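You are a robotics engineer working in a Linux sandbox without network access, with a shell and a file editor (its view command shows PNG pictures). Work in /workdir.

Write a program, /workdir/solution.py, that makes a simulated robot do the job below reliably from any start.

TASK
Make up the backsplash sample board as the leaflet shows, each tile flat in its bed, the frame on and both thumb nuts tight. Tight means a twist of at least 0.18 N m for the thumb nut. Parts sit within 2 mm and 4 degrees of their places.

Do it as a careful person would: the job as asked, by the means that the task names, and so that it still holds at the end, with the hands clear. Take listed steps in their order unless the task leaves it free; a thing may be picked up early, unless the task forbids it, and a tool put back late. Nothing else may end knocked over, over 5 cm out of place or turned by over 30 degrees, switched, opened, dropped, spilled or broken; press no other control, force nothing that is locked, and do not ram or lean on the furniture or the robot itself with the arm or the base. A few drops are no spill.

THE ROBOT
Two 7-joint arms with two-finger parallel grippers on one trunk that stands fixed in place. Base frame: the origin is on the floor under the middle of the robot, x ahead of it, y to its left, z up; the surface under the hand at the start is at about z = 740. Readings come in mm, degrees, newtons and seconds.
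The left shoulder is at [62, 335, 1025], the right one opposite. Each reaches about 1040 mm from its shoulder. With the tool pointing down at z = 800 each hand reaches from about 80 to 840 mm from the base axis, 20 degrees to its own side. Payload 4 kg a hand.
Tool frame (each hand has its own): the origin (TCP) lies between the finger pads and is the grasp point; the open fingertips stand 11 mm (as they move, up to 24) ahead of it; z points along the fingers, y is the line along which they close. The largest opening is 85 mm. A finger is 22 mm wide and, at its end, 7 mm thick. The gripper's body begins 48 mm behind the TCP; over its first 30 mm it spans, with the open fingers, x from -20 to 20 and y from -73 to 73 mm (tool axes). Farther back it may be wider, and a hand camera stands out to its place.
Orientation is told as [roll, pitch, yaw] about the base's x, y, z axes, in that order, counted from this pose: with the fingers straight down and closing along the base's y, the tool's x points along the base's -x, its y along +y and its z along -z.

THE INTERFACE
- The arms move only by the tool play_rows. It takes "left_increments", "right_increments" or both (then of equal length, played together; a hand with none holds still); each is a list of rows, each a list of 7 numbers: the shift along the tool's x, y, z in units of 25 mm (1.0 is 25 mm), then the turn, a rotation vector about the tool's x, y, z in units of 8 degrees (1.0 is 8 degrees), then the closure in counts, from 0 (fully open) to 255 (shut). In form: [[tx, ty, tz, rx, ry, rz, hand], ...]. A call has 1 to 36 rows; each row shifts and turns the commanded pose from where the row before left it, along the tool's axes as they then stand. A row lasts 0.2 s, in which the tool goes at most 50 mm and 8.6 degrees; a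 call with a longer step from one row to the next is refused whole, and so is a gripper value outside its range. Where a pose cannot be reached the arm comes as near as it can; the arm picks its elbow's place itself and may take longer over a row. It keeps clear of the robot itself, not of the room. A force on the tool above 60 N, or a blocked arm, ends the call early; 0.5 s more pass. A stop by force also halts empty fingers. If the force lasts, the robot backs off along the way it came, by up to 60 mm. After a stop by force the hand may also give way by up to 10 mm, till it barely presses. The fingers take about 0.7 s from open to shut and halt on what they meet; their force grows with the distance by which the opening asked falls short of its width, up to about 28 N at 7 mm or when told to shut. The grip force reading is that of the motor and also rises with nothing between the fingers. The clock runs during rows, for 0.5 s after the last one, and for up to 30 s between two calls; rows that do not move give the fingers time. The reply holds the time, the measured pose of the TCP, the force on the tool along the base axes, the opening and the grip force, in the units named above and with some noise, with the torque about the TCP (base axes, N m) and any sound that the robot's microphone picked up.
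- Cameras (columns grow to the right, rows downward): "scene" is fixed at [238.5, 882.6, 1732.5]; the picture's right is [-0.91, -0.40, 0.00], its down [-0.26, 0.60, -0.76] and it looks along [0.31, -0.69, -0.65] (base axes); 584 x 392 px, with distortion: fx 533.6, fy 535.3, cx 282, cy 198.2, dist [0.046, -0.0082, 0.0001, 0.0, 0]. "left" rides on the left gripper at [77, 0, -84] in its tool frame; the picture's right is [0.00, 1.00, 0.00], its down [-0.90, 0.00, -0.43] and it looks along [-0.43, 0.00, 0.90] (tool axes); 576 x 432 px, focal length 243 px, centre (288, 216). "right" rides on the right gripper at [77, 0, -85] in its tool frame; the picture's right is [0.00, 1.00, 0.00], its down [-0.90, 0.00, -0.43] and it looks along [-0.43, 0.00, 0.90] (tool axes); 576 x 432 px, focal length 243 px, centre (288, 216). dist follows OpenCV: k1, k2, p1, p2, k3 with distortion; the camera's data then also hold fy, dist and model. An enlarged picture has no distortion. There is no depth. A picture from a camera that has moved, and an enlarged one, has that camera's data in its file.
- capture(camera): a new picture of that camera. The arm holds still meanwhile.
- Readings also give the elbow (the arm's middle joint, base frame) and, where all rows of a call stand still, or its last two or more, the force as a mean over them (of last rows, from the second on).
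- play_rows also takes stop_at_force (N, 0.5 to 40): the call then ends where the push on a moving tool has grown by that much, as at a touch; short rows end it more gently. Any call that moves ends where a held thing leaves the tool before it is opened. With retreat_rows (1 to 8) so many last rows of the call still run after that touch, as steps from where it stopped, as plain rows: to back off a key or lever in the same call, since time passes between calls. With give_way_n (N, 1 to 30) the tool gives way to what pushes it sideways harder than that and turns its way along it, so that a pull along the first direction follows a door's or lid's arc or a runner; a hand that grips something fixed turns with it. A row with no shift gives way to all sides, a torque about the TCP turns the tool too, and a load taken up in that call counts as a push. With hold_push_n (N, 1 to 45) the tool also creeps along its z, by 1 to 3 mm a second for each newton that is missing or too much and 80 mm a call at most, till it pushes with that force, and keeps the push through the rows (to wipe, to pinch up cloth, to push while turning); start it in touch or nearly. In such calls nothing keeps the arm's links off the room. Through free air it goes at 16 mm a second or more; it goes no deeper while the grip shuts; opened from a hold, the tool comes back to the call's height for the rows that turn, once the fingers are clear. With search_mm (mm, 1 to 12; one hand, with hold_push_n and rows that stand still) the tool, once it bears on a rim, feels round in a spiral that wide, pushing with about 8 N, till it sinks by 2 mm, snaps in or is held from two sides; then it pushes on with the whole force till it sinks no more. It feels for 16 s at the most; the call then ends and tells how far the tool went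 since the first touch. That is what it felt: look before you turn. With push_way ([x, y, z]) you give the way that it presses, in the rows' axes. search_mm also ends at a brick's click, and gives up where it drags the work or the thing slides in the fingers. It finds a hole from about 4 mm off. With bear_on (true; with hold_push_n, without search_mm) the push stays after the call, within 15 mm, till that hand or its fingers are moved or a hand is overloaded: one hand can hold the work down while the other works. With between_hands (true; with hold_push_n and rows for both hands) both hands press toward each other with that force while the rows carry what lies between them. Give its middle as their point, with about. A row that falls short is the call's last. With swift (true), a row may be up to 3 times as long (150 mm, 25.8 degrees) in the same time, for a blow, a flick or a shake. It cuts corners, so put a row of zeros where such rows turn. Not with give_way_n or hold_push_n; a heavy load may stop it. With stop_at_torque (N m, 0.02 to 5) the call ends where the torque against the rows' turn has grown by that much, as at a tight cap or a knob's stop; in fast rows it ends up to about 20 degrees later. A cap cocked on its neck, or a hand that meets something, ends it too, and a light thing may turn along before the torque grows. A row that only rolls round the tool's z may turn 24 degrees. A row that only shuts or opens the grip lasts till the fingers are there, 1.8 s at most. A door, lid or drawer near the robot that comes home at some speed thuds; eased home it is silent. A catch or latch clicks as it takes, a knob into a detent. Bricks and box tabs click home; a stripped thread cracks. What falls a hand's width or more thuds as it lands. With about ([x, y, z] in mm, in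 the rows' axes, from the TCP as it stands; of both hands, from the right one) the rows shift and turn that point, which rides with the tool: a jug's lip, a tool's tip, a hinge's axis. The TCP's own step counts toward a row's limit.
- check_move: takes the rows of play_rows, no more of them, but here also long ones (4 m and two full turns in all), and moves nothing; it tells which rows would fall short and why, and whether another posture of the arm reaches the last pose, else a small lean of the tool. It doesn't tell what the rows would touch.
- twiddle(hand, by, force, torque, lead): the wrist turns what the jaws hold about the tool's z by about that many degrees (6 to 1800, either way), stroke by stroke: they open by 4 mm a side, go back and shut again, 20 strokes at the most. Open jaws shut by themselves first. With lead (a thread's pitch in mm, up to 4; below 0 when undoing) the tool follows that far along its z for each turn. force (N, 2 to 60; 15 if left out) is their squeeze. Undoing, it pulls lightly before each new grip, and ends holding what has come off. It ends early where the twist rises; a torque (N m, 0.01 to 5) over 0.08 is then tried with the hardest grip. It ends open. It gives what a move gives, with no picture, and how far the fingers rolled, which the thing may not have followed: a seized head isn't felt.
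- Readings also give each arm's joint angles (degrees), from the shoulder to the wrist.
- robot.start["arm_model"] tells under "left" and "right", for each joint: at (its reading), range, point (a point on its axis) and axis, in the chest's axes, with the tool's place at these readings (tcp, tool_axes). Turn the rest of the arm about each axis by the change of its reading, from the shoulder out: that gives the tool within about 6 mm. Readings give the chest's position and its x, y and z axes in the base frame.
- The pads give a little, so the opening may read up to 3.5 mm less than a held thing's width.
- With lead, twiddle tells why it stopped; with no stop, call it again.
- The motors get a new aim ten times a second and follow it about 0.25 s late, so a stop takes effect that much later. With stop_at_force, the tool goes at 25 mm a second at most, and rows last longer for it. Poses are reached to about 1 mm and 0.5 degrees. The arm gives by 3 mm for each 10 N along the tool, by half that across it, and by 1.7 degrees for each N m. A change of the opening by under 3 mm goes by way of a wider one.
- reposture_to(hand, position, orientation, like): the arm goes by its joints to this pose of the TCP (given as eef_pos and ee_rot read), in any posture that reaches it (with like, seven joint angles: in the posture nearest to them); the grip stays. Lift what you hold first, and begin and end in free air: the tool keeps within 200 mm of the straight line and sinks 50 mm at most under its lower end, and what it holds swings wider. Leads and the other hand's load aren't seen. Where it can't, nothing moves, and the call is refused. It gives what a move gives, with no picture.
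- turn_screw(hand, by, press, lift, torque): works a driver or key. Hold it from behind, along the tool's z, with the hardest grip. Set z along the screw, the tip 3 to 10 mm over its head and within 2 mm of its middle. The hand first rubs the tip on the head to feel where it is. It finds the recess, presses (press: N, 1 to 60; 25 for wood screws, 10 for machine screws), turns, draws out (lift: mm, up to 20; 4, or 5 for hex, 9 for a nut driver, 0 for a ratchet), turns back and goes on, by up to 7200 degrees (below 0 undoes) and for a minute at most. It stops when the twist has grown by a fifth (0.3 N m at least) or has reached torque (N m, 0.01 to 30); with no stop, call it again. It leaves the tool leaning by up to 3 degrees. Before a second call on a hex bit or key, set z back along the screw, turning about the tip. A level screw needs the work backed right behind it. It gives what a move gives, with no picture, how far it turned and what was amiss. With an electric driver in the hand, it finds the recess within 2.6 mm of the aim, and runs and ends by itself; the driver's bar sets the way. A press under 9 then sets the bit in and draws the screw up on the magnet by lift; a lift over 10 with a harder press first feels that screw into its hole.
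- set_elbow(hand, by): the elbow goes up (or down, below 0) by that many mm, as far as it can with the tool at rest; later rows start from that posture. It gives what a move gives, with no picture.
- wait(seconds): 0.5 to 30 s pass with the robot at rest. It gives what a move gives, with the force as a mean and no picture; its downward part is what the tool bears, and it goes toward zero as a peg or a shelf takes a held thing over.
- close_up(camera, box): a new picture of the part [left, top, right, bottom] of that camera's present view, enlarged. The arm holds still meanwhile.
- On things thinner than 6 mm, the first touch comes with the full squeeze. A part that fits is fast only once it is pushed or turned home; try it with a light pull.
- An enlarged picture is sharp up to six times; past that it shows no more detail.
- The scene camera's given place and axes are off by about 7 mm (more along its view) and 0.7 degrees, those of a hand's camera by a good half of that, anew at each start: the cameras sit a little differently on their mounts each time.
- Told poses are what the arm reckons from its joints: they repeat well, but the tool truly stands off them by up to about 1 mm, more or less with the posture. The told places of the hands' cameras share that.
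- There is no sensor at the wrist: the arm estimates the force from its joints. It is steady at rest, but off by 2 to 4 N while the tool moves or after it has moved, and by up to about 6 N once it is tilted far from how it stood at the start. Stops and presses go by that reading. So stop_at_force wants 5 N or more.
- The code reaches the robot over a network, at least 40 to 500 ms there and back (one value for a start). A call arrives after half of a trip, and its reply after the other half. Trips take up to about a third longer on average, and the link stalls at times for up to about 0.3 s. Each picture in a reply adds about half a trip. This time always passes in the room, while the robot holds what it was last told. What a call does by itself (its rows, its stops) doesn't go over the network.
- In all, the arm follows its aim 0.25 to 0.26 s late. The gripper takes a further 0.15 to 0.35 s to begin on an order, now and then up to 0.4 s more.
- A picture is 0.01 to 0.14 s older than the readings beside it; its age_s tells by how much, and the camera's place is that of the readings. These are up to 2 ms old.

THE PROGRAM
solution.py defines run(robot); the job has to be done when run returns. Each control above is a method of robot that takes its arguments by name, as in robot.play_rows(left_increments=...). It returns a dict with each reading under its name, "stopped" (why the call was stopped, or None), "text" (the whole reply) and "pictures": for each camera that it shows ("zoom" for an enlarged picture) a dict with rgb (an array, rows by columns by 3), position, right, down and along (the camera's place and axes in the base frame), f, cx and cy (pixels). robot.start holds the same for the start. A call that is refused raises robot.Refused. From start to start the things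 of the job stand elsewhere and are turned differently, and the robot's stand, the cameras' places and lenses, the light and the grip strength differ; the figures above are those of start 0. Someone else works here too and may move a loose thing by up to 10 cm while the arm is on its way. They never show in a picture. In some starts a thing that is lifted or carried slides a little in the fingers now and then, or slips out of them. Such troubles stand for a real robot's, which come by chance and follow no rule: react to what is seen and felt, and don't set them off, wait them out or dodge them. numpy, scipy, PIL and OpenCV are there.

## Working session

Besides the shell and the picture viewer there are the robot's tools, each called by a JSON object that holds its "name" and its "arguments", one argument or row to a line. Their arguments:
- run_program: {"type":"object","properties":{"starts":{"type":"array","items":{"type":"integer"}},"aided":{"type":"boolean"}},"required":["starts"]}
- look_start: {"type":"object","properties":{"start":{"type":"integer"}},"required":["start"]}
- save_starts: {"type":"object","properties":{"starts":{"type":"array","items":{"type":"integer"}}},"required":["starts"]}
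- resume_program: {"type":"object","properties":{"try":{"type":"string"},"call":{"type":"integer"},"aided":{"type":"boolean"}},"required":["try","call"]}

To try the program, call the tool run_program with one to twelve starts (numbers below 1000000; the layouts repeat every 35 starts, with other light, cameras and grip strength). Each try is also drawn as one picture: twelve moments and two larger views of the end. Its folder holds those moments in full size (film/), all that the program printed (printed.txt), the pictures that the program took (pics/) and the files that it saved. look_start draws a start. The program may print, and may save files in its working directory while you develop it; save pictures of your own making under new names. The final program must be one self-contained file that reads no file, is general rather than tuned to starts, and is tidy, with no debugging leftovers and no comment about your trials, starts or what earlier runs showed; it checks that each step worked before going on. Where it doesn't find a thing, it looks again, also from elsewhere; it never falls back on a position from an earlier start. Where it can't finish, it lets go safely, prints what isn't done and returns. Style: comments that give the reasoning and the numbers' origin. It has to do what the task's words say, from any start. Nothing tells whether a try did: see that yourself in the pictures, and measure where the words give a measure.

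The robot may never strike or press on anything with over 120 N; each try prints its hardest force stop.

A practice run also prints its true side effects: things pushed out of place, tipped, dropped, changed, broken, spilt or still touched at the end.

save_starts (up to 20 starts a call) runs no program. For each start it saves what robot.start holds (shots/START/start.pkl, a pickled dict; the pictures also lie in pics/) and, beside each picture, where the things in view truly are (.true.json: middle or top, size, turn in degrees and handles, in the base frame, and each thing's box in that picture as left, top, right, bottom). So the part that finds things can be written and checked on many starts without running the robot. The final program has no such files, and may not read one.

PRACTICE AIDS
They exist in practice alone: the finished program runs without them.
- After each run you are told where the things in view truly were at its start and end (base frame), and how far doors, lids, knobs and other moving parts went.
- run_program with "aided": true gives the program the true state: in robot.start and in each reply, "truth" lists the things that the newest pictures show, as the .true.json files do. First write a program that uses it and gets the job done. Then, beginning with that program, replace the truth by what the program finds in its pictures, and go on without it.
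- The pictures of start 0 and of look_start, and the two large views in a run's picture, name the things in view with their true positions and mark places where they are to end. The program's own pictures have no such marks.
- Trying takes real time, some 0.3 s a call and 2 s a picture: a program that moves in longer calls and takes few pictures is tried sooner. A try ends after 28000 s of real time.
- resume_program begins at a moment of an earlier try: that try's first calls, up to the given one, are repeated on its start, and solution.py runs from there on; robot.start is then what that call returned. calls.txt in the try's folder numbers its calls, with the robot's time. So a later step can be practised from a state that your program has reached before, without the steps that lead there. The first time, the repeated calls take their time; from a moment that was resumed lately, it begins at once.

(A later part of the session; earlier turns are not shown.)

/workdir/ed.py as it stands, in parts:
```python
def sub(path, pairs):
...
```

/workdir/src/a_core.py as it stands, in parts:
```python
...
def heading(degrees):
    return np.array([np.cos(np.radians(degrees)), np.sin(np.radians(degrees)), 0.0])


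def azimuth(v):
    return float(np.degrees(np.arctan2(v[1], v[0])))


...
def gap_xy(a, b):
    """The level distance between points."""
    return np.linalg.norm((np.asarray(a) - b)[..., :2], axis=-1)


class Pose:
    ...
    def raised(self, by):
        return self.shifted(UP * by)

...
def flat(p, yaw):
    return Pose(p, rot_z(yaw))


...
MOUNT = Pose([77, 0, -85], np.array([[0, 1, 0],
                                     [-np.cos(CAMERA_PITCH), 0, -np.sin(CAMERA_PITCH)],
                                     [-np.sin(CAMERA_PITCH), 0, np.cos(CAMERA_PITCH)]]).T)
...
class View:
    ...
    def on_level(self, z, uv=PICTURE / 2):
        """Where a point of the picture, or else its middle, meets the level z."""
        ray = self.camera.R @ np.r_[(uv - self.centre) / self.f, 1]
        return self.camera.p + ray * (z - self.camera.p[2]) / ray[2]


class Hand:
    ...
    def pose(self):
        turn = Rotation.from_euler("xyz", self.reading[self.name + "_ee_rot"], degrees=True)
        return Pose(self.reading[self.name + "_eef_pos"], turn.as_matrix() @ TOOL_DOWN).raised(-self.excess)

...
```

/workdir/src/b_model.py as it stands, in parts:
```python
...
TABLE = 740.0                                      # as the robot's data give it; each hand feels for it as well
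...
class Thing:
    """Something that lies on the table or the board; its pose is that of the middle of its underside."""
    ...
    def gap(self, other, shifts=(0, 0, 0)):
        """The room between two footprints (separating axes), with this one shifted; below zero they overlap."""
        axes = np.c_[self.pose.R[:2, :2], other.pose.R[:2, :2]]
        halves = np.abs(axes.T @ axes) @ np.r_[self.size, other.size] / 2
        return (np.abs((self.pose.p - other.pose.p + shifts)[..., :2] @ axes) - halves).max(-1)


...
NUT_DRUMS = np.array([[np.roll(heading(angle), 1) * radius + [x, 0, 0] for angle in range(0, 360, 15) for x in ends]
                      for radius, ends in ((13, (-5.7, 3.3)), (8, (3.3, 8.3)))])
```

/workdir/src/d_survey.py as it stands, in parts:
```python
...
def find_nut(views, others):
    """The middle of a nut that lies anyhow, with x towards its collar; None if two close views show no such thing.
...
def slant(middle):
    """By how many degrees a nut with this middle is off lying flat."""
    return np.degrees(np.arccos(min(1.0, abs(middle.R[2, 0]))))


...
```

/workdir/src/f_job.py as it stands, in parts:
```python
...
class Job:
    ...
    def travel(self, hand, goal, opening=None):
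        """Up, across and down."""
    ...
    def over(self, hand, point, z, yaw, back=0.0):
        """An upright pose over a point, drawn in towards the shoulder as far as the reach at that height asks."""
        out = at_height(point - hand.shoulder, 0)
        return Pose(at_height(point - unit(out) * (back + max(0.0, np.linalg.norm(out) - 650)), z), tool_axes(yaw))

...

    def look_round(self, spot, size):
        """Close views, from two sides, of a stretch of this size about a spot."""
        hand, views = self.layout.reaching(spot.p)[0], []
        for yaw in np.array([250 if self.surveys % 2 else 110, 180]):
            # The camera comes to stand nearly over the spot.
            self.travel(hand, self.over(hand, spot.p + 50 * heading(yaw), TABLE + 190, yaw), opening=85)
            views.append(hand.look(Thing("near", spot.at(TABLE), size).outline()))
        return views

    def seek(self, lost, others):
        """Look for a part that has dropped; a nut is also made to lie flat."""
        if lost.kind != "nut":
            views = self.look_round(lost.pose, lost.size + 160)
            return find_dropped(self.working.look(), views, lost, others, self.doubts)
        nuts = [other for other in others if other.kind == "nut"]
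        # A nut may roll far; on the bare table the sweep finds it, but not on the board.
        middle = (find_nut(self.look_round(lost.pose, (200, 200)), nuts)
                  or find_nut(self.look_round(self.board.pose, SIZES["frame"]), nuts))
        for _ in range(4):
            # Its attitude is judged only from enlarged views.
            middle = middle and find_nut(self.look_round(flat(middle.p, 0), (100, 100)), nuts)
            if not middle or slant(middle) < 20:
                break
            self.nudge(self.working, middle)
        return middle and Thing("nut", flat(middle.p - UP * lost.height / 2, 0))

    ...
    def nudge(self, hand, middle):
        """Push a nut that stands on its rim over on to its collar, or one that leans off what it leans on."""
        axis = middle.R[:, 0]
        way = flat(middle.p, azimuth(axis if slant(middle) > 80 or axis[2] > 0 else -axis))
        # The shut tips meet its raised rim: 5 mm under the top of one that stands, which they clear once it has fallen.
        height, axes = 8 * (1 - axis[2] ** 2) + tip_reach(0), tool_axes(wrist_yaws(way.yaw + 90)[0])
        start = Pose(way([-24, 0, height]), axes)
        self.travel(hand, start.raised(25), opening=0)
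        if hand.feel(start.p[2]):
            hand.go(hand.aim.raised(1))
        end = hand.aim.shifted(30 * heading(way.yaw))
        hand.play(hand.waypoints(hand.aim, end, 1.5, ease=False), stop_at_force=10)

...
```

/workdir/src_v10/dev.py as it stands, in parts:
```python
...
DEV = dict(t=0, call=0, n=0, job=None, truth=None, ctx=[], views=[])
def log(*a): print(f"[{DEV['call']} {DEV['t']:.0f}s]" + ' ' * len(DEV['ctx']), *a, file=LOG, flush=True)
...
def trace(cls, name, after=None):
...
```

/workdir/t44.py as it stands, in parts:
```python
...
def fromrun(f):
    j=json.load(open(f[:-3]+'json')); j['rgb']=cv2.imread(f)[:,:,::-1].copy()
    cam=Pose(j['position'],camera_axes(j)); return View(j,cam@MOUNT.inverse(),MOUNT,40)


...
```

```bash
cd /workdir; cat src/d_survey.py; cat /tmp/x.py; cat t46.py; cat t44.py
```

```text
# ---------------------------------------------------------------- finding the parts on the table

CELL = 2.0                          # mm; about what the survey pictures resolve
CORNER = np.array([420.0, -880.0])  # the map covers all that the arms can reach in front of the robot
CELLS = (320, 880)
BINS = 16                           # directions in which edges are told apart
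# Each material beside the grey table, which cancels the light and the camera's cast:
# log of the brightness ratio and its tolerance, log of the red/blue ratio and its tolerance.
LOOKS = {"frame": (-0.8, 0.6, 0.45, 0.4), "travertine": (0.25, 0.2, 0.27, 0.15), "amber": (-0.7, 0.35, 1.17, 0.35),
         "black": (-1.35, 0.45, -0.05, 0.25), "marble": (0.35, 0.25, 0.1, 0.15), "nut": (-0.3, 1.0, 1.3, 0.9),
         "slate": (-0.1, 0.2, -0.12, 0.1)}


def material(kind):
    return kind.split()[-1]


def cell_of(points):
    index = np.rint((np.asarray(points)[..., :2] - CORNER) / CELL).astype(int)
    return np.clip(index[..., 0], 0, CELLS[0] - 1), np.clip(index[..., 1], 0, CELLS[1] - 1)


def square(cells):
    return np.ones((cells, cells))


def convex_cover(rows, columns):
    hull = cv2.convexHull(np.c_[columns, rows].astype(np.int32))
    return cv2.fillConvexPoly(np.zeros(CELLS, np.uint8), hull, 1) > 0


def footprint(thing, margin=0.0):
    return convex_cover(*cell_of(thing.outline(margin)))


class Plan:
    """The survey pictures joined into one view from above, true to scale at the height z."""

    def __init__(self, views, z):
        self.z = z
        places = np.dstack([CORNER + CELL * np.stack(np.indices(CELLS), -1), np.full(CELLS, z)])
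        self.rgb = np.zeros(CELLS + (3,), np.float32)
        self.source = np.full(CELLS, -1)
        slopes = np.zeros((2,) + self.rgb.shape, np.float32)
        nearest = np.full(CELLS, np.inf)
        for number, view in enumerate(views):
            uv = view.project(places).astype(np.float32)
            off = np.where(view.inside(uv, 4), gap_xy(places, view.on_level(z)), np.inf)
            taken = off < nearest
            for block in gripper_blocks(view.tool, view.opening):
                taken[taken] = ~block.hides(view.camera.p, places[taken])
            nearest[taken], self.source[taken] = off[taken], number
            self.rgb[taken] = cv2.remap(view.rgb, uv, None, cv2.INTER_LINEAR)[taken]
            # Slopes are taken picture by picture, so that the seams make no edges.
            tones = cv2.remap(view.tones, uv, None, cv2.INTER_LINEAR)
            slopes[:, taken] = np.array(np.gradient(tones, axis=(0, 1)))[:, taken]
        change = np.array([contrast(slopes[0] * np.float32(np.cos(a)) + slopes[1] * np.float32(np.sin(a)))
                           for a in np.arange(BINS) * np.pi / BINS])
        strongest = change.max(0)
        # An edge counts up to 1, mostly in its own direction, and may lie a cell or two off.
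        edges = change / (change + 5) * (change / (strongest + 1e-3)) ** 4
        self.edges = [cv2.blur(cv2.dilate(edge, square(3)), (3, 3)) for edge in edges]
        # Plain ground: stretches without edges that are larger than the largest tile (1250 cells).
        smooth = ((cv2.blur(strongest, (3, 3)) < 3) & (self.source >= 0)).astype(np.uint8)
        smooth = cv2.morphologyEx(smooth, cv2.MORPH_OPEN, square(3))
        _, self.patches, stats, _ = cv2.connectedComponentsWithStats(smooth, connectivity=4)
        self.plain = (stats[:, cv2.CC_STAT_AREA] > 1500)[self.patches] & (self.patches > 0)
        self.plain_cells = np.argwhere(self.plain[::3, ::3]) * 3

    def match(self, shape, yaws, spared):
        """For each cell, how well the shape's top outline fits there, and at which yaw.

        The worst side weighs most, except that so many sides are spared.
        """
        pad = 100  # cells; more than half the frame's diagonal
        edges = [np.pad(edge, pad) for edge in self.edges]
        points, outs = shape.points[shape.on_top], shape.outs[shape.on_top]
        facing = np.arctan2(outs[:, 1], outs[:, 0])
        side_of = np.rint(facing / (np.pi / 2)).astype(int) % 4
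        best, turn = np.zeros(CELLS, np.float32), np.zeros(CELLS, np.float32)
        for yaw in yaws:
            sides = np.zeros((4,) + CELLS, np.float32)
            steps = np.rint(points @ rot_z(yaw).T / CELL).astype(int) + pad
            bins = np.rint((facing + np.radians(yaw)) / np.pi * BINS).astype(int) % BINS
            for (i, j, _), k, side in zip(steps, bins, side_of):
                sides[side] += edges[k][i:i + CELLS[0], j:j + CELLS[1]]
            sides /= np.bincount(side_of).astype(np.float32)[:, None, None]
            score = np.sqrt(np.maximum(sides.mean(0) * (np.sort(sides, 0)[spared] if spared else sides.min(0)), 0))
            turn[score > best] = yaw
            best = np.maximum(best, score)
        return cv2.blur(best, (3, 3)), turn

    def candidates(self, shape, yaws, most, within=True, spared=0):
        """The best separate matches, as (score, pose of the shape)."""
        score, turn = self.match(shape, yaws, spared)
        score *= within
        found = []
        for _ in range(most):
            i, j = np.unravel_index(score.argmax(), CELLS)
            place = np.r_[CORNER + CELL * np.array([i, j]), self.z - shape.points[:, 2].max()]
            found.append((float(score[i, j]), flat(place, turn[i, j])))
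            cv2.circle(score, (int(j), int(i)), 8, 0, -1)  # no two parts have their middles within 16 mm
        return found

    def unlikeness(self, thing):
        """How far the face of a supposed part is from its material's colour, and from being even."""
        face = footprint(thing, -4) & (self.source >= 0)
        if thing.kind == "frame":
            face &= ~footprint(Thing("opening", thing.pose, OPENING), 4)
        if face.sum() < 10 or not len(self.plain_cells):
            return 1.0
        source = np.bincount(self.source[face]).argmax()
        colours = np.log(self.rgb[face & (self.source == source)] + 4)
        # The table's colour is that of the nearest plain ground, if possible in the same picture.
        away = np.linalg.norm(self.plain_cells - cell_of(thing.pose.p), axis=1)
        away += 200 * (self.source[tuple(self.plain_cells.T)] != source)
        ground = np.log(np.median(self.rgb[tuple(self.plain_cells[np.argsort(away)[:200]].T)], 0) + 4)
        colour = np.median(colours, 0)
        uneven = np.percentile(np.abs(colours - colour).max(1), 70)
        light, light_range, warmth, warmth_range = LOOKS[material(thing.kind)]
        colour -= ground
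        misses = np.array([(colour.mean() - light) / light_range, (colour[0] - colour[2] - warmth) / warmth_range])
        # Stone and glass vary by a fifth over their face, shiny brass by half.
        return 0.05 * misses @ misses + 0.3 * max(0.0, uneven - (0.5 if thing.kind == "nut" else 0.2))

    def rated(self, kind, within, spared=0):
        """Supposed parts of a kind, rated from 0 to 1 by their outline and their face."""
        yaws = [0] if kind == "nut" else range(0, 180, 2 if kind == "frame" else 4)
        things = [(score, Thing(kind, pose)) for score, pose in self.candidates(SHAPES[kind], yaws, 50, within, spared)]
        return [(score - self.unlikeness(thing), thing) for score, thing in things if score > 0.4]

    def table_top(self, things):
        """The bare table and what lies under the things: the plain ground that reaches in between them."""
        between = convex_cover(*cell_of(np.concatenate([thing.outline(-12) for thing in things])))
        top = np.isin(self.patches, np.unique(self.patches[between & self.plain]))
        # In deep shade the table's end may not show, so nothing beyond the outermost things counts.
        hull = convex_cover(*np.nonzero((top | between) & between.any(0)))
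        for thing in things:
            top |= footprint(thing, 20)  # with its shadow
        return (cv2.morphologyEx(top.astype(np.uint8), cv2.MORPH_CLOSE, square(9)) > 0) & hull


def find_parts(views, board, kinds, known, earlier, outside, doubts):
    """Parts of these kinds that lie on the table beside the known ones, and the table top.

    earlier are the parts as they were last seen; outside tells how far each cell lies beyond the table as known;
    doubts are supposed parts that a close look did not bear out.
    """
    def unlikely(thing):
        """Parts have plain ground round them, unlike the leaflet's pictures and the clutter, and lie not far back."""
        plain = plan.plain[footprint(thing, 32) & ~footprint(thing, 10)].mean()
        return (0.7 * max(0.0, 0.3 - plain) + 0.002 * max(0.0, thing.pose.p[0] - 900)
                + 0.005 * min(outside[cell_of(thing.pose.p)], 30))

    found = []
    plan = Plan(views, TABLE + THICK)
    within = (cv2.blur(plan.plain.astype(np.float32), (71, 71)) > 0.04) & ~footprint(board)
    for kind in sorted(set(kinds), key=lambda kind: (list(LOOKS).index(material(kind)), -SIZES[kind][0])):
        apart = [board] + [other for other in known if other.on_table or material(other.kind) == material(kind)]
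        rated = [(rating - unlikely(thing), thing) for rating, thing in plan.rated(kind, within) if rating > 0.4]
        # A part that shows badly this time is taken to lie where it was, until a close look says otherwise.
        rated += [(0.5, part) for part in earlier if part.kind == kind]
        rated = [(rating - doubt_of(thing, doubts), thing) for rating, thing in rated]
        for rating, thing in sorted(rated, key=lambda pair: -pair[0]):
            # Up to 0.4, no more of the outline shows than clutter gives by chance.
            if (rating > 0.42 and kinds.count(kind) > sum(other.kind == kind for other in found)
                    and all(thing.gap(other) > -5 for other in found + apart if other.kind != "frame")):
                found.append(thing)
    return known + found, Plan(views, TABLE).table_top(known + found + [board])


def doubt_of(thing, doubts):
    """Each failed look takes enough off a rating to drop a part that is merely remembered."""
    return 0.1 * sum(doubt.kind == thing.kind and gap_xy(doubt.pose.p, thing.pose.p) < 8 for doubt in doubts)


def best_frame_fit(views, fit):
    """Half of the frame's edges agree with a pose that is off by a bar's width, so the poses beside it are tried."""
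    bar_x, bar_y = np.subtract(SIZES["frame"], OPENING) / 2
    starts = [fit.pose @ Pose([x, y, 0]) for x in (-bar_x, 0, bar_x) for y in (-bar_y, 0, bar_y) if x or y]
    return best_fit([fit] + [locate(views, start, SHAPES["frame"], (5, 5, 5, 2, 2, 2)) for start in starts])


def locate_leaning(views, thing, reach):
    """Fit a part that may lean on others. The search holds for small turns only, so it sets out from several leans."""
    most = 5 if thing.kind == "frame" else 12
    leans = [(0, 0), (1.5, 0), (-1.5, 0), (0, 1), (0, -1)]
    spread = (reach, reach, 8, most, 0.7 * most, 0 if thing.kind == "nut" else 0.6 * most)
    lift = Pose(UP * thing.height)
    starts = [(thing.pose @ lift).nudged([0, 0, 0, most * x, most * y, 0]) @ lift.inverse() for x, y in leans]
    best = best_fit(locate(views, start, thing.shape, spread) for start in starts)
    if thing.kind == "frame":
        best = best_frame_fit(views, best)
    return best_fit([best, locate(views, best.pose, thing.shape, np.multiply(spread, 0.4))])


def locate_lying(view, thing, others):
    """Fit a loose part in a close look: at first as lying flat on the table, then as leaning on one of the others."""
    # The survey is good to some 5 mm and to one step of its turns; twice that is searched.
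    turn = {"nut": 0, "frame": 4}.get(thing.kind, 9)
    fit = locate([view], flat(at_height(thing.pose.p, TABLE), thing.pose.yaw), thing.shape, (10, 10, 2, 0.4, 0.4, turn))
    fit.pose = flat(at_height(fit.pose.p, TABLE), fit.pose.yaw)
    # A whole side that does not agree speaks for a lean, but the freer fit has to be clearly better.
    if fit.support < 0.75 or not thing.on_table:
        leaning = locate_leaning([view], thing, 8)
        lying = Thing(thing.kind, leaning.pose)
        borne = not thing.on_table or any(lying.gap(other) < 3 for other in others)
        if leaning.merit > 1.2 * fit.merit and borne and not (lying.on_table or lying.sunk):
            return leaning
    return fit


def brass_patches(view, level):
    """The three largest stretches of a picture that are by this level more brassy than most of it."""
    brassy = view.tones @ np.float32([-1, 2, -1])
    _, patches, stats, _ = cv2.connectedComponentsWithStats(np.uint8(brassy > np.median(brassy) + level))
    areas = stats[:, cv2.CC_STAT_AREA]
    return [np.uint8(patches == k) for k in 1 + np.argsort(-areas[1:])[:3] if areas[k] > 100]


def middle_of(patch):
    moments = cv2.moments(patch, True)
    return np.array([moments["m10"], moments["m01"]]) / max(moments["m00"], 1)


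def silhouette_match(view, pose, patch):
    """The share that a patch of the picture and the nut's silhouette have in common, once their middles are aligned."""
    left, top, width, height = cv2.boundingRect(patch)
    window = np.pad(patch[top:top + height, left:left + width], 30)
    cover = np.zeros_like(window)
    for drum in view.project(pose(NUT_DRUMS)) - [left - 30, top - 30]:
        cv2.fillConvexPoly(cover, cv2.convexHull(np.int32(16 * drum)), 1, shift=4)
    cover = np.roll(cover, np.rint(middle_of(window) - middle_of(cover)).astype(int), (1, 0))
    return np.count_nonzero(cover & window) / np.count_nonzero(cover | window)


def find_nut(views, others):
    """The middle of a nut that lies anyhow, with x towards its collar; None if two close views show no such thing.

    Knurls and reflections hide its edges when it is askew, so its silhouette is compared with the brass in the views.
    """
    attitudes = [rot_z(yaw) @ spin([0, lean, 0]) for lean in range(-90, 91, 15)
                 for yaw in range(0, 360, 12 if abs(lean) < 90 else 360)]
    heights, rated = TABLE + np.arange(2, 60), []
    # Twice green less red and blue is 60 tones or more on brass, but only 15 on a face seen aslant, as on travertine.
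    for level in (9, 20, 35):
        for patches in product(*(brass_patches(view, level) for view in views)):
            sights = np.array([[view.on_level(z, middle) for z in heights]
                               for view, middle in zip(views, map(middle_of, patches))])
            place = sights[:, gap_xy(*sights).argmin()].mean(0)
            if gap_xy(*sights).min() > 6 or any(gap_xy(place, other.pose.p) < 15 for other in others):
                continue
            for pose in (Pose(place, attitude) for attitude in attitudes):
                match = np.mean([silhouette_match(view, pose, patch) for view, patch in zip(views, patches)])
                # In doubt it lies flat.
                rated.append((match + 0.02 * (slant(pose) < 1), pose))
    match, pose = max(rated, key=lambda pair: pair[0], default=(0, None))
    return pose if match > 0.65 else None


def slant(middle):
    """By how many degrees a nut with this middle is off lying flat."""
    return np.degrees(np.arccos(min(1.0, abs(middle.R[2, 0]))))


def find_dropped(wide, views, lost, others, doubts):
    """A tile or the frame that fell near its last known pose, on whatever lay there; None if it does not show.

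    The wide view, which has bare table in it to judge colours by, gives guesses; the close views test them.
    """
    near = footprint(Thing("near", lost.pose.at(TABLE), (220, 220)))
    alike = [other for other in others if material(other.kind) == material(lost.kind)]
    guesses = []
    for height in (2, 12, 22, 32):  # on the table, on a tile or in a bed, on laid tiles, on the frame
        plan = Plan([wide], TABLE + height + lost.height)
        # It may touch a part of its own colour, so one side need not show.
        rated = [(rating - doubt_of(thing, doubts), thing) for rating, thing in plan.rated(lost.kind, near, spared=1)
                 if not any(covers(other, thing) for other in alike)]
        guesses += [(plan.unlikeness(thing), thing) for _, thing in sorted(rated, key=lambda pair: -pair[0])[:2]]
    found = []
    for unlikeness, guess in guesses:
        fit = locate_leaning(views, guess, 12 if lost.kind == "frame" else 6)
        thing = Thing(lost.kind, fit.pose)
        # It rests on something, if only on an overlooked tile; two views tell heights to 5 mm.
        floats = thing.foot > max([TABLE + THICK] + [other.top for other in others if thing.gap(other) < 0]) + 5
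        if not (thing.sunk or floats or any(covers(other, thing) for other in alike)):
            # A steep lean hides some of the edges that would speak against it.
            found.append((fit.support - unlikeness - doubt_of(thing, doubts) - 0.003 * fit.pose.tilt, thing))
    rating, thing = max(found, key=lambda pair: pair[0], default=(0, None))
    return thing if rating > 0.4 else None


def covers(other, thing):
    """Whether a supposed part is no more than a piece of another one's face, or its twin seen at a wrong height."""
    corners = np.abs(other.pose.inverse()(thing.outline()[:4]))
    aside, above = (15, 40) if other.kind == thing.kind and other.on_table else (5, 9)
    return (corners < np.r_[other.size / 2 + aside, above]).all()
MOST_TROUBLES = 4
def run(robot):
    DEV['job'] = j = Job(Spy(robot))
    try:
        DEV['ctx'].append('test'); j.recover(); L = j.layout
        nuts = sorted([p for p in L.parts if p.kind == 'nut' and L.able(p)], key=lambda p: -p.pose.p[1] + abs(p.pose.p[0] - 600))
        nut = nuts[0]; hand = L.able(nut)[0]
        j.pick(hand, nut, L.free_grips(nut, hand)[0])
        L.spots = lambda *a: [(None, np.array([at_height(nut.pose.p + [dx, dy, 0], 0) for dx in (0,) for dy in (0, 8)]))]; L.around = lambda t: [L.board]
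        place = L.plan_swing(nut, hand); del L.spots, L.around; j.put_down(hand, place)
        j.travel(hand, Pose(nut.pose.p + UP * 65, tool_axes(place.yaw))); j.examine(hand, nut)
        def tool(lean, height, across):
            middle = Pose(at_height(nut.pose.p, TABLE + height), tool_axes(place.yaw)).nudged([0, 0, 0, 0, lean, 0])
            return middle @ Pose([-across, 0, 3.5 - tip_reach(nut.width)])
        hand.go(tool(SWING[0], 45, -4)); goal = tool(SWING[0], 9.5, -4)
        hand.go(goal.raised(5), step=10, turn=5); hand.feel(goal.p[2]); j.close_on(hand, 'nut', 26)
        goal = tool(SWING[1], 13, -4)
        hand.go(hand.aim.raised(25), goal.raised(20), goal.raised(4), step=10, turn=5); hand.feel(goal.p[2] - 4, expected=goal.p[2] + 3)
        hand.grip(counts(40)); hand.go(goal.raised(45), step=10)
        # turn it to some other direction
        y = wrist_yaws(place.yaw + 90)[0]; g = Pose(at_height(nut.pose.p, TABLE + 5 + tip_reach(14)), tool_axes(y))
        hand.go(g.raised(45)); hand.go(g, step=10); hand.grip(255); log('across', hand.opening)
        g2 = Pose(g.p, tool_axes(80 + int(j.robot.start["pictures"]["left"]["rgb"].sum()) % 200))
        hand.go(g.raised(6), g2.raised(6)); hand.feel(g.p[2] - 1); hand.grip(counts(30)); hand.go(hand.aim.raised(45), step=10)
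        log('STOOD'); j.astray.append(nut)
        for k in range(4):
            try:
                j.survey(); nut = min([p for p in L.parts if p.kind == 'nut'], key=lambda p: gap_xy(p.pose.p, g.p))
                j.pick(hand, nut, L.free_grips(nut, hand)[0]); log('GOT upturned', nut.upturned); print('got', k, nut.upturned); break
            except Trouble as t:
                print(t); hand.look(); log('TRUTH', [(t['centre'], t['yaw'], t['tilt']) for t in DEV['truth'] if 'nut' in t['name']]); j.let_go()
        j.let_go()
    except Exception: log(traceback.format_exc()); print('CRASH', traceback.format_exc()[-300:])
trace(Job, 'tip_over')

_ls = locate_standing
def locate_standing(v):
    r = _ls(v); log('standing', show(v), r and P(r)); return r
from t44 import fromrun
from tl import *
import re
def show(p): return p and f'{np.round(p.p,1)} slant {slant(p):.0f} az {azimuth(p.R[:,0]):.0f} cz {p.R[2,0]:.2f}'
for d in sorted(glob.glob('runs/02[0-8]_start*')):
    try: log=open(d+'/log.txt').read()
    except: continue
    L=re.findall(r'\[(\d+) \d+s\] +seek nut@(\[.*?\])/\S+ -> (.*?) (\[\(.*|\[\])',log)
    if not L: continue
    V=loadpk(d[5:])
    for c,at,old,tr in L[:3]:
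        k=[v.n for v in V if v.d['call']==int(c)][0]; vs=V[k-2:k]; t=time.time()
        print(d[5:],k,show(find_nut(vs,[])),'| old',old[:24],'|',tr,round(time.time()-t,1),flush=True)
from tl import *
def fromrun(f):
    j=json.load(open(f[:-3]+'json')); j['rgb']=cv2.imread(f)[:,:,::-1].copy()
    cam=Pose(j['position'],camera_axes(j)); return View(j,cam@MOUNT.inverse(),MOUNT,40)


if __name__=='__main__':
  for s,vs in ((1,[21]),(4,[21,31,41]),(9,[21]),(14,[21,34,50]),(20,[21,31,41])):
    V=loadpk(f'027_start{s}')
    for n in vs: t=time.time();print(s,n,locate_standing(V[n]),round(time.time()-t,1))
  for run,ns in (('025_start132',(706,738,758,780,828,848,869,919,941,1016)),('025_start108',(697,731,726))):
    for n in ns:
        v=fromrun(glob.glob(f'runs/{run}/pics/{n}_*.png')[0]); print(n,locate_standing(v))
```

```bash
cd /workdir; grep -n "NUT_DRUMS" -B2 -A3 src/b_model.py; sed -n '/^class Thing/,/^def /p' src/b_model.py
cat > /tmp/e.py <<'E'
import ed
ed.sub('src/d_survey.py',[
('''            if gap_xy(*sights).min() > 6 or any(gap_xy(place, other.pose.p) < 15 for other in others):
''','''            if gap_xy(*sights).min() > 6 or any(gap_xy(place, nut) < 15 for nut in nuts):
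'''),
('''    heights, rated = TABLE + np.arange(2, 60), []
''','''    nuts = [other.pose.p for other in others if other.kind == "nut"]
    heights, rated = TABLE + np.arange(2, 60), []
'''),
('''    return pose if match > 0.65 else None
''','''    if match < 0.65:
        return None
    # Two views tell heights to 5 mm only; with nothing else under it, it rests on the table.
    bare = all(Thing("nut", flat(pose.p, 0)).gap(other) > 0 for other in others)
    return pose.raised(TABLE - pose(NUT_DRUMS)[..., 2].min()) if bare else pose
'''),
])
ed.sub('src/f_job.py',[
('''        nuts = [other for other in others if other.kind == "nut"]
''',''),
('''(200, 200)), nuts)''','''(200, 200)), others)'''),
('''SIZES["frame"]), nuts))''','''SIZES["frame"]), others))'''),
('''(100, 100)), nuts)''','''(100, 100)), others)'''),
('slant(middle) > 80','slant(middle) > 70'),
])
E
PYTHONPATH=. python3 /tmp/e.py; ./build.sh final
cat > t47.py <<'E'
from t44 import fromrun
from tl import *
def show(p): return p and f'{np.round(p.p,1)} slant {slant(p):.0f} az {azimuth(p.R[:,0]):.0f} cz {p.R[2,0]:.2f}'
for ns in ((715,717),(747,749),(681,684)):
    vs=[fromrun(glob.glob(f'runs/029_start150/pics/{n}_*.png')[0]) for n in ns]
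    print(ns, show(find_nut(vs,[])), show(find_nut(vs,[Thing('board',flat(vs[0].on_level(740),0),(900,900))])))
E
python3 t47.py; cat tl.py | head -20; ls runs/029_start150; tail -c 1500 runs/029_start150/printed.txt
```

```text
217-UPTURNED_NUT = Shape().circle(26, [(0, 9)], 24).circle(16, [(0, 14)], 16).circle(6.6, [(0, 14)], 12, hole=True).done()
218-# For its silhouette, the nut is two drums about the middle of its bulk, with the collar towards x.
219:NUT_DRUMS = np.array([[np.roll(heading(angle), 1) * radius + [x, 0, 0] for angle in range(0, 360, 15) for x in ends]
220-                      for radius, ends in ((13, (-5.7, 3.3)), (8, (3.3, 8.3)))])
class Thing:
    """Something that lies on the table or the board; its pose is that of the middle of its underside."""

    def __init__(self, kind, pose, size=None):
        self.kind, self.pose = kind, pose
        self.size = np.array(SIZES[kind] if size is None else size, float)
        self.height = HEIGHTS.get(kind, THICK)
        self.width = BAR_WIDTH if kind == "frame" else self.size[1]
        self.upturned = False  # a nut that has dropped may lie collar up

    @property
    def shape(self):
        return UPTURNED_NUT if self.upturned else SHAPES[self.kind]

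    @property
    def on_table(self):
        """Whether it lies flat on the table, as far as one picture can tell."""
        return self.pose.p[2] < TABLE + 3 and self.pose.tilt < 3

    @property
    def sunk(self):
        """Whether a fitted pose reaches into the table by more than one picture leaves open."""
        return self.foot < TABLE - 3 - 0.02 * self.size[0]

    @property
    def foot(self):
        return self.outline()[:, 2].min()

    @property
    def top(self):
        return self.outline(0, self.height)[:, 2].max()

    def outline(self, margin=0.0, z=0.0):
        """The corners, then the middles of the sides."""
        signs = np.array([[1, 1], [1, -1], [-1, -1], [-1, 1], [1, 0], [0, -1], [-1, 0], [0, 1]])
        return self.pose(np.c_[signs * (self.size / 2 + margin), np.full(8, z)])

    def gap(self, other, shifts=(0, 0, 0)):
        """The room between two footprints (separating axes), with this one shifted; below zero they overlap."""
        axes = np.c_[self.pose.R[:2, :2], other.pose.R[:2, :2]]
        halves = np.abs(axes.T @ axes) @ np.r_[self.size, other.size] / 2
        return (np.abs((self.pose.p - other.pose.p + shifts)[..., :2] @ axes) - halves).max(-1)


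class Block:
    """A box that may hide edges from a camera, given by its ends along the axes of a pose."""

    def __init__(self, pose, x, y, z):
        ends = np.array([x, y, z], float)
        self.pose, self.half = pose @ Pose(ends.mean(1)), np.abs(ends[:, 1] - ends[:, 0]) / 2

    def hides(self, eye, points):
        """Which points lie behind the box as seen from eye (slab test)."""
        back = self.pose.inverse()
        start = back(eye)
        rays = back(points) - start
        rays = np.where(np.abs(rays) < 1e-9, 1e-9, rays)
        a, b = (-self.half - start) / rays, (self.half - start) / rays
        enter, leave = np.minimum(a, b).max(-1), np.maximum(a, b).min(-1)
        return (enter < leave) & (enter < 0.995) & (leave > 0)


def gripper_blocks(tool, opening, held=False):
(715, 717) [568.3  33.1 750.1] slant 15 az 36 cz -0.97 [568.3  33.1 742. ] slant 15 az 36 cz -0.97
(747, 749) [568.8  30.6 751.2] slant 30 az 120 cz -0.87 [568.8  30.6 742. ] slant 30 az 120 cz -0.87
(681, 684) [565.1  24.9 754. ] slant 75 az 168 cz 0.26 [565.1  24.9 793. ] slant 75 az 168 cz 0.26
# dev loader
import glob,pickle,json,sys,time,itertools
for f in sorted(glob.glob('/workdir/src/[a-z]_*.py')): exec(compile(open(f).read(),f,'exec'))
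def mkview(d,mount=None):
    tool=Pose(*d['tool']); m=mount or (tool.inverse()@Pose(*d['camera']))
    v=View(dict(rgb=d['rgb'],f=d['f'],cx=d['centre'][0]+.5,cy=d['centre'][1]+.5),tool,m,d['opening']); v.tag=d['tag']; v.d=d
    return v
def load(run,mount=None): return [mkview(d,mount) for d in pickle.load(open(glob.glob(f'/workdir/runs/{run}/views.pkl')[0],'rb'))]
def canvas(v,k=2): return cv2.resize(v.rgb[:,:,::-1],None,fx=k,fy=k,interpolation=cv2.INTER_CUBIC)
def dl(im,v,a,b,col,k=2):
    u=(v.project(np.array([a,b]))+.5)*k-.5
    if abs(u).max()<1e4: cv2.line(im,tuple(int(x*16) for x in u[0]),tuple(int(x*16) for x in u[1]),col,1,cv2.LINE_AA,4)
def dshape(im,v,pose,sh,col=(0,0,255),k=2):
    for p,h in zip(sh.points,sh.halves): dl(im,v,pose(p-h*.5),pose(p+h*.5),col,k)
def dblock(im,v,b,col=(0,255,0),k=2):
    for s in itertools.product((1,-1),repeat=3):
        for i in range(3):
            if s[i]>0:
                t=np.array(s);t[i]=-1;dl(im,v,b.pose(b.half*s),b.pose(b.half*t),col,k)
def tile_ims(ims,cols,out):
calls.txt
film
film.png
pics
printed.txt
solution.py
0): the nut is not where it was seen. Looking again.
Working on the nut at (122, 0): the nut is not where it was seen. Looking again.
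Working on the nut at (122, 0): no nut is in sight. Looking again.
Working on the nut at (122, 0): no nut is in sight. Looking again.
Working on the nut at (122, 0): no nut is in sight. Looking again.
Working on the nut at (122, 0): no nut is in sight. Looking again.
Working on the nut at (122, 0): no nut is in sight. Looking again.
Working on the nut at (122, 0): no nut is in sight. Looking again.
Working on the nut at (122, 0): no nut is in sight. Looking again.
Working on the nut at (122, 0): no nut is in sight. Looking again.
Working on the nut at (122, 0): no nut is in sight. Looking again.
Working on the nut at (122, 0): no nut is in sight. Looking again.
Working on the nut at (122, 0): no nut is in sight. Looking again.
Working on the nut at (122, 0): no nut is in sight. Looking again.
Working on the nut at (122, 0): no nut is in sight. Looking again.
Working on the nut at (122, 0): no nut is in sight. Looking again.
Working on the nut at (122, 0): no nut is in sight. Looking again.
Working on the nut at (122, 0): no nut is in sight. Looking again.
Working on the nut at (122, 0): no nut is in sight. Looking again.
Working on the nut at (122, 0): no nut is in sight. Looking again.
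Working on the nut at (122, 0): no nut is in sight. Looking again.
Working on the nut at (122, 0): no nut is in sight. Looking again.
Not done: nut at (122, 0)
```

```bash
cd /workdir; cat > /tmp/e.py <<'E'
import ed
ed.sub('src/f_job.py',[
('''    def look_round(self, spot, size):
        """Close views, from two sides, of a stretch of this size about a spot."""
''','''    def look_round(self, spot, size, aside=27):
        """Two close views of a stretch of this size about a spot, with the camera so far to one side and another."""
'''),
('''            # The camera comes to stand nearly over the spot.
            self.travel(hand, self.over(hand, spot.p + 50 * heading(yaw), TABLE + 190, yaw), opening=85)
''','''            under = spot.p + (MOUNT.p[0] - aside) * heading(yaw)
            self.travel(hand, self.over(hand, under, TABLE + 190, yaw), opening=85)
'''),
('''            # Its attitude is judged only from enlarged views.
            middle = middle and find_nut(self.look_round(flat(middle.p, 0), (100, 100)), others)
''','''            # Its attitude and height are judged only from enlarged views that stand well apart.
            middle = middle and find_nut(self.look_round(flat(middle.p, 0), (100, 100), 70), others)
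'''),
])
s=open('/tmp/x.py').read()
s=s[:s.index("trace(Job, 'tip_over')")]+'''trace(Job, 'nudge')
_fn = find_nut
def find_nut(v, o):
    r = _fn(v, o); log('find_nut', show(v), r and (np.round(r.p, 1), round(slant(r)), round(azimuth(r.R[:, 0])), round(r.R[2, 0], 2)), [(t['centre'], t['yaw'], t['tilt']) for t in DEV['truth'] if 'nut' in t['name']]); return r
'''
open('/tmp/x.py','w').write(s)
E
PYTHONPATH=. python3 /tmp/e.py; grep -n "^MOUNT" -A2 src/a_core.py; ./build.sh /tmp/x.py
```

```text
134:MOUNT = Pose([77, 0, -85], np.array([[0, 1, 0],
135-                                     [-np.cos(CAMERA_PITCH), 0, -np.sin(CAMERA_PITCH)],
136-                                     [-np.sin(CAMERA_PITCH), 0, np.cos(CAMERA_PITCH)]]).T)
```

{"name": "run_program", "arguments": {
  "starts": [1,4,9,14,20,26],
  "aided": true
}}

```text
start 1: the program ran to its end; ended at 250 s after 112 calls; force stops 0; side effects: none; picture: runs/030_start1/film.png
truly, at the start (base frame, mm): sample board middle [665.0, -60.0, 762.0], turned -90.0 degrees; travertine tile middle [919.0, -335.0, 745.0], turned -98.0 degrees; travertine tile middle [633.0, -373.0, 745.0], turned 91.0 degrees; medium slate strip middle [803.0, -511.0, 745.0], turned 140.0 degrees; short glass strip middle [667.0, -280.0, 745.0], turned -138.0 degrees; long glass strip middle [625.0, -490.0, 745.0], turned 57.0 degrees; short marble strip middle [526.0, -511.0, 745.0], turned -119.0 degrees; long glass strip middle [544.0, -343.0, 745.0], turned -45.0 degrees; medium glass strip middle [523.0, -137.0, 745.0], turned 77.0 degrees; travertine tile middle [576.0, -244.0, 745.0], turned -1.0 degrees; travertine tile middle [763.0, -400.0, 745.0], turned -73.0 degrees; sample frame middle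 [654.0, 207.0, 744.0], turned -1.0 degrees; thumb nut middle [541.0, 382.0, 747.0], turned 164.0 degrees; thumb nut middle [727.0, 373.0, 747.0], turned -171.0 degrees; model end wall middle [610.0, -587.0, 780.0], turned 0.0 degrees; model partition middle [610.0, -629.0, 780.0], turned 0.0 degrees
truly, at the end (base frame, mm): sample board middle [665.0, -60.0, 762.0], turned -90.0 degrees; travertine tile middle [919.0, -335.0, 745.0], turned -98.0 degrees; travertine tile middle [633.0, -373.0, 745.0], turned 91.0 degrees; medium slate strip middle [803.0, -511.0, 745.0], turned 140.0 degrees; short glass strip middle [667.0, -280.0, 745.0], turned -138.0 degrees; long glass strip middle [625.0, -490.0, 745.0], turned 57.0 degrees; short marble strip middle [526.0, -511.0, 745.0], turned -119.0 degrees; long glass strip middle [544.0, -343.0, 745.0], turned -45.0 degrees; medium glass strip middle [523.0, -137.0, 745.0], turned 77.0 degrees; travertine tile middle [576.0, -244.0, 745.0], turned -1.0 degrees; travertine tile middle [763.0, -400.0, 745.0], turned -73.0 degrees; sample frame middle [654.0, 207.0, 744.0], turned -1.0 degrees; thumb nut middle [542.0, 402.0, 747.0], turned 168.0 degrees; thumb nut middle [727.0, 373.0, 747.0], turned -171.0 degrees; model end wall middle [610.0, -587.0, 780.0], turned 0.0 degrees; model partition middle [610.0, -629.0, 780.0], turned 0.0 degrees
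got 0 False

start 4: the program ran to its end; ended at 104 s after 40 calls; force stops 0; side effects: none; picture: runs/030_start4/film.png
truly, at the start (base frame, mm): sample board middle [642.0, 43.0, 762.0], turned -84.0 degrees; travertine tile middle [906.0, -239.0, 745.0], turned 68.0 degrees; travertine tile middle [658.0, -352.0, 745.0], turned -96.0 degrees; medium slate strip middle [592.0, -402.0, 745.0], turned -75.0 degrees; short glass strip middle [785.0, -118.0, 745.0], turned -83.0 degrees; long glass strip middle [546.0, -289.0, 745.0], turned -89.0 degrees; short marble strip middle [773.0, -211.0, 745.0], turned 10.0 degrees; long glass strip middle [552.0, -193.0, 745.0], turned 163.0 degrees; medium glass strip middle [804.0, -18.0, 745.0], turned 90.0 degrees; travertine tile middle [683.0, -190.0, 745.0], turned -85.0 degrees; travertine tile middle [757.0, -375.0, 745.0], turned 87.0 degrees; sample frame middle [676.0, 317.0, 744.0], turned 4.0 degrees; thumb nut middle [573.0, 454.0, 747.0], turned 153.0 degrees; thumb nut middle [656.0, 487.0, 747.0], turned -64.0 degrees
truly, at the end (base frame, mm): sample board middle [642.0, 43.0, 762.0], turned -84.0 degrees; travertine tile middle [906.0, -239.0, 745.0], turned 68.0 degrees; travertine tile middle [658.0, -352.0, 745.0], turned -96.0 degrees; medium slate strip middle [592.0, -402.0, 745.0], turned -75.0 degrees; short glass strip middle [785.0, -118.0, 745.0], turned -83.0 degrees; long glass strip middle [546.0, -289.0, 745.0], turned -89.0 degrees; short marble strip middle [773.0, -211.0, 745.0], turned 10.0 degrees; long glass strip middle [552.0, -193.0, 745.0], turned 163.0 degrees; medium glass strip middle [804.0, -18.0, 745.0], turned 90.0 degrees; travertine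 tile middle [683.0, -190.0, 745.0], turned -85.0 degrees; travertine tile middle [757.0, -375.0, 745.0], turned 87.0 degrees; sample frame middle [676.0, 317.0, 744.0], turned 4.0 degrees; thumb nut middle [573.0, 454.0, 747.0], turned 153.0 degrees; thumb nut middle [609.0, 453.0, 747.0], turned -63.0 degrees; model partition middle [610.0, -529.0, 780.0], turned 0.0 degrees; model end wall middle [610.0, -487.0, 780.0], turned 0.0 degrees
CRASH  SPARE)
    ~~~~~~~~~~~~~^^^^^^^^^^^^^^^^^^^^^^^^^^^^^^^^^^^^^^^^^^^
  File "solution.py", line 1546, in approach
    self.examine(hand, part)
    ~~~~~~~~~~~~^^^^^^^^^^^^
  File "solution.py", line 1538, in examine
    raise self.disproved(part)
<run_path>.Trouble: the nut is not where it was seen

start 9: the program ran to its end; ended at 107 s after 40 calls; force stops 0; side effects: none; picture: runs/030_start9/film.png
truly, at the start (base frame, mm): sample board middle [656.0, 46.0, 762.0], turned -87.0 degrees; travertine tile middle [663.0, -171.0, 745.0], turned -83.0 degrees; travertine tile middle [673.0, -350.0, 745.0], turned 0.0 degrees; medium slate strip middle [602.0, -409.0, 745.0], turned 13.0 degrees; short glass strip middle [855.0, -241.0, 745.0], turned -161.0 degrees; long glass strip middle [543.0, -345.0, 745.0], turned 167.0 degrees; short marble strip middle [529.0, -415.0, 745.0], turned 162.0 degrees; long glass strip middle [594.0, -251.0, 745.0], turned -91.0 degrees; medium glass strip middle [531.0, -173.0, 745.0], turned 86.0 degrees; travertine tile middle [783.0, -150.0, 745.0], turned 14.0 degrees; travertine tile middle [787.0, -361.0, 745.0], turned -117.0 degrees; sample frame middle [670.0, 312.0, 744.0], turned 1.0 degrees; thumb nut middle [555.0, 445.0, 747.0], turned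 146.0 degrees; thumb nut middle [718.0, 446.0, 747.0], turned 68.0 degrees; model end wall middle [610.0, -487.0, 780.0], turned 0.0 degrees; model partition middle [610.0, -529.0, 780.0], turned 0.0 degrees
truly, at the end (base frame, mm): sample board middle [656.0, 46.0, 762.0], turned -87.0 degrees; travertine tile middle [663.0, -171.0, 745.0], turned -83.0 degrees; travertine tile middle [673.0, -350.0, 745.0], turned 0.0 degrees; medium slate strip middle [602.0, -409.0, 745.0], turned 13.0 degrees; long glass strip middle [543.0, -345.0, 745.0], turned 167.0 degrees; short marble strip middle [529.0, -415.0, 745.0], turned 162.0 degrees; long glass strip middle [594.0, -251.0, 745.0], turned -91.0 degrees; medium glass strip middle [531.0, -173.0, 745.0], turned 86.0 degrees; travertine tile middle [783.0, -150.0, 745.0], turned 14.0 degrees; travertine tile middle [787.0, -361.0, 745.0], turned -117.0 degrees; sample frame middle [670.0, 312.0, 744.0], turned 1.0 degrees; model partition middle [610.0, -529.0, 780.0], turned 0.0 degrees; model end wall middle [610.0, -487.0, 780.0], turned 0.0 degrees; model window wall middle [685.0, -571.0, 780.0], turned 0.0 degrees; model door wall middle [685.0, -613.0, 780.0], turned 0.0 degrees; wall holder middle [685.0, -550.0, 748.0], turned -90.0 degrees
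CRASH  SPARE)
    ~~~~~~~~~~~~~^^^^^^^^^^^^^^^^^^^^^^^^^^^^^^^^^^^^^^^^^^^
  File "solution.py", line 1546, in approach
    self.examine(hand, part)
    ~~~~~~~~~~~~^^^^^^^^^^^^
  File "solution.py", line 1538, in examine
    raise self.disproved(part)
<run_path>.Trouble: the nut is not where it was seen

start 14: the program ran to its end; ended at 254 s after 112 calls; force stops 0; side effects: none; picture: runs/030_start14/film.png
truly, at the start (base frame, mm): sample board middle [646.0, 34.0, 762.0], turned -174.0 degrees; travertine tile middle [663.0, -152.0, 745.0], turned -101.0 degrees; travertine tile middle [592.0, -312.0, 745.0], turned 3.0 degrees; medium slate strip middle [682.0, -396.0, 745.0], turned 72.0 degrees; short glass strip middle [610.0, -406.0, 745.0], turned 98.0 degrees; long glass strip middle [534.0, -389.0, 745.0], turned 155.0 degrees; short marble strip middle [747.0, -316.0, 745.0], turned -119.0 degrees; long glass strip middle [591.0, -176.0, 745.0], turned -93.0 degrees; medium glass strip middle [534.0, -178.0, 745.0], turned -72.0 degrees; travertine tile middle [796.0, -156.0, 745.0], turned -81.0 degrees; travertine tile middle [854.0, -350.0, 745.0], turned -83.0 degrees; sample frame middle [698.0, 292.0, 744.0], turned -10.0 degrees; thumb nut middle [699.0, 459.0, 747.0], turned 148.0 degrees; thumb nut middle [624.0, 456.0, 747.0], turned -53.0 degrees; model end wall middle [610.0, -487.0, 780.0], turned 0.0 degrees; model partition middle [610.0, -529.0, 780.0], turned 0.0 degrees
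truly, at the end (base frame, mm): sample board middle [646.0, 34.0, 762.0], turned -174.0 degrees; travertine tile middle [663.0, -152.0, 745.0], turned -101.0 degrees; travertine tile middle [592.0, -312.0, 745.0], turned 3.0 degrees; medium slate strip middle [682.0, -396.0, 745.0], turned 72.0 degrees; short glass strip middle [610.0, -406.0, 745.0], turned 98.0 degrees; long glass strip middle [534.0, -389.0, 745.0], turned 155.0 degrees; short marble strip middle [747.0, -316.0, 745.0], turned -119.0 degrees; long glass strip middle [591.0, -176.0, 745.0], turned -93.0 degrees; medium glass strip middle [534.0, -178.0, 745.0], turned -72.0 degrees; travertine tile middle [796.0, -156.0, 745.0], turned -81.0 degrees; travertine tile middle [854.0, -350.0, 745.0], turned -83.0 degrees; sample frame middle [698.0, 292.0, 744.0], turned -10.0 degrees; thumb nut middle [699.0, 459.0, 747.0], turned 148.0 degrees; thumb nut middle [622.0, 470.0, 747.0], turned -36.0 degrees; model partition middle [610.0, -529.0, 780.0], turned 0.0 degrees; model end wall middle [610.0, -487.0, 780.0], turned 0.0 degrees
got 0 False

start 20: the program ran to its end; ended at 252 s after 112 calls; force stops 0; side effects: none; picture: runs/030_start20/film.png
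truly, at the start (base frame, mm): sample board middle [685.0, 119.0, 762.0], turned -90.0 degrees; travertine tile middle [894.0, -102.0, 745.0], turned -141.0 degrees; travertine tile middle [665.0, -225.0, 745.0], turned -92.0 degrees; medium slate strip middle [588.0, -291.0, 745.0], turned 43.0 degrees; short glass strip middle [532.0, 100.0, 745.0], turned -166.0 degrees; long glass strip middle [538.0, -174.0, 745.0], turned -87.0 degrees; short marble strip middle [526.0, -289.0, 745.0], turned 99.0 degrees; long glass strip middle [654.0, -99.0, 745.0], turned -144.0 degrees; medium glass strip middle [531.0, 5.0, 745.0], turned 41.0 degrees; travertine tile middle [758.0, -122.0, 745.0], turned -106.0 degrees; travertine tile middle [882.0, -282.0, 745.0], turned 138.0 degrees; sample frame middle [645.0, 423.0, 744.0], turned 1.0 degrees; thumb nut middle [534.0, 248.0, 747.0], turned 140.0 degrees; thumb nut middle [545.0, 570.0, 747.0], turned -163.0 degrees; model end wall middle [610.0, -387.0, 780.0], turned 0.0 degrees; model partition middle [610.0, -429.0, 780.0], turned 0.0 degrees
truly, at the end (base frame, mm): sample board middle [685.0, 119.0, 762.0], turned -90.0 degrees; travertine tile middle [894.0, -102.0, 745.0], turned -141.0 degrees; travertine tile middle [665.0, -225.0, 745.0], turned -92.0 degrees; medium slate strip middle [588.0, -291.0, 745.0], turned 43.0 degrees; short glass strip middle [532.0, 100.0, 745.0], turned -166.0 degrees; long glass strip middle [538.0, -174.0, 745.0], turned -87.0 degrees; short marble strip middle [526.0, -289.0, 745.0], turned 99.0 degrees; long glass strip middle [654.0, -99.0, 745.0], turned -144.0 degrees; medium glass strip middle [531.0, 5.0, 745.0], turned 41.0 degrees; travertine tile middle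 [758.0, -122.0, 745.0], turned -106.0 degrees; sample frame middle [645.0, 423.0, 744.0], turned 1.0 degrees; thumb nut middle [534.0, 248.0, 747.0], turned 140.0 degrees; thumb nut middle [563.0, 574.0, 747.0], turned 80.0 degrees; model partition middle [610.0, -429.0, 780.0], turned 0.0 degrees; model end wall middle [610.0, -387.0, 780.0], turned 0.0 degrees; model door wall middle [685.0, -513.0, 780.0], turned 0.0 degrees
got 0 False

start 26: the program ran to its end; ended at 273 s after 119 calls; force stops 0; side effects: none; picture: runs/030_start26/film.png
truly, at the start (base frame, mm): sample board middle [658.0, -178.0, 762.0], turned 91.0 degrees; travertine tile middle [713.0, -403.0, 745.0], turned -88.0 degrees; travertine tile middle [745.0, -543.0, 745.0], turned -77.0 degrees; medium slate strip middle [651.0, -555.0, 745.0], turned -106.0 degrees; short glass strip middle [901.0, -595.0, 745.0], turned 148.0 degrees; long glass strip middle [573.0, -499.0, 745.0], turned -89.0 degrees; short marble strip middle [592.0, -618.0, 745.0], turned -56.0 degrees; long glass strip middle [641.0, -439.0, 745.0], turned -72.0 degrees; medium glass strip middle [573.0, -370.0, 745.0], turned -121.0 degrees; travertine tile middle [844.0, -350.0, 745.0], turned 51.0 degrees; travertine tile middle [920.0, -519.0, 745.0], turned 162.0 degrees; sample frame middle [717.0, 80.0, 744.0], turned 0.0 degrees; thumb nut middle [739.0, 238.0, 747.0], turned -20.0 degrees; thumb nut middle [656.0, 259.0, 747.0], turned 66.0 degrees; model end wall middle [660.0, -687.0, 780.0], turned 0.0 degrees
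truly, at the end (base frame, mm): sample board middle [658.0, -178.0, 762.0], turned 91.0 degrees; travertine tile middle [713.0, -403.0, 745.0], turned -88.0 degrees; travertine tile middle [745.0, -543.0, 745.0], turned -77.0 degrees; medium slate strip middle [651.0, -555.0, 745.0], turned -106.0 degrees; short glass strip middle [901.0, -595.0, 745.0], turned 148.0 degrees; long glass strip middle [573.0, -499.0, 745.0], turned -89.0 degrees; short marble strip middle [592.0, -618.0, 745.0], turned -56.0 degrees; long glass strip middle [641.0, -439.0, 745.0], turned -72.0 degrees; medium glass strip middle [573.0, -370.0, 745.0], turned -121.0 degrees; travertine tile middle [844.0, -350.0, 745.0], turned 51.0 degrees; travertine tile middle [920.0, -519.0, 745.0], turned 162.0 degrees; sample frame middle [717.0, 80.0, 744.0], turned 0.0 degrees; thumb nut middle [739.0, 238.0, 747.0], turned -20.0 degrees; thumb nut middle [653.0, 278.0, 747.0], turned 79.0 degrees; model end wall middle [660.0, -687.0, 780.0], turned 0.0 degrees; model partition middle [660.0, -729.0, 780.0], turned 0.0 degrees
got 0 False
```

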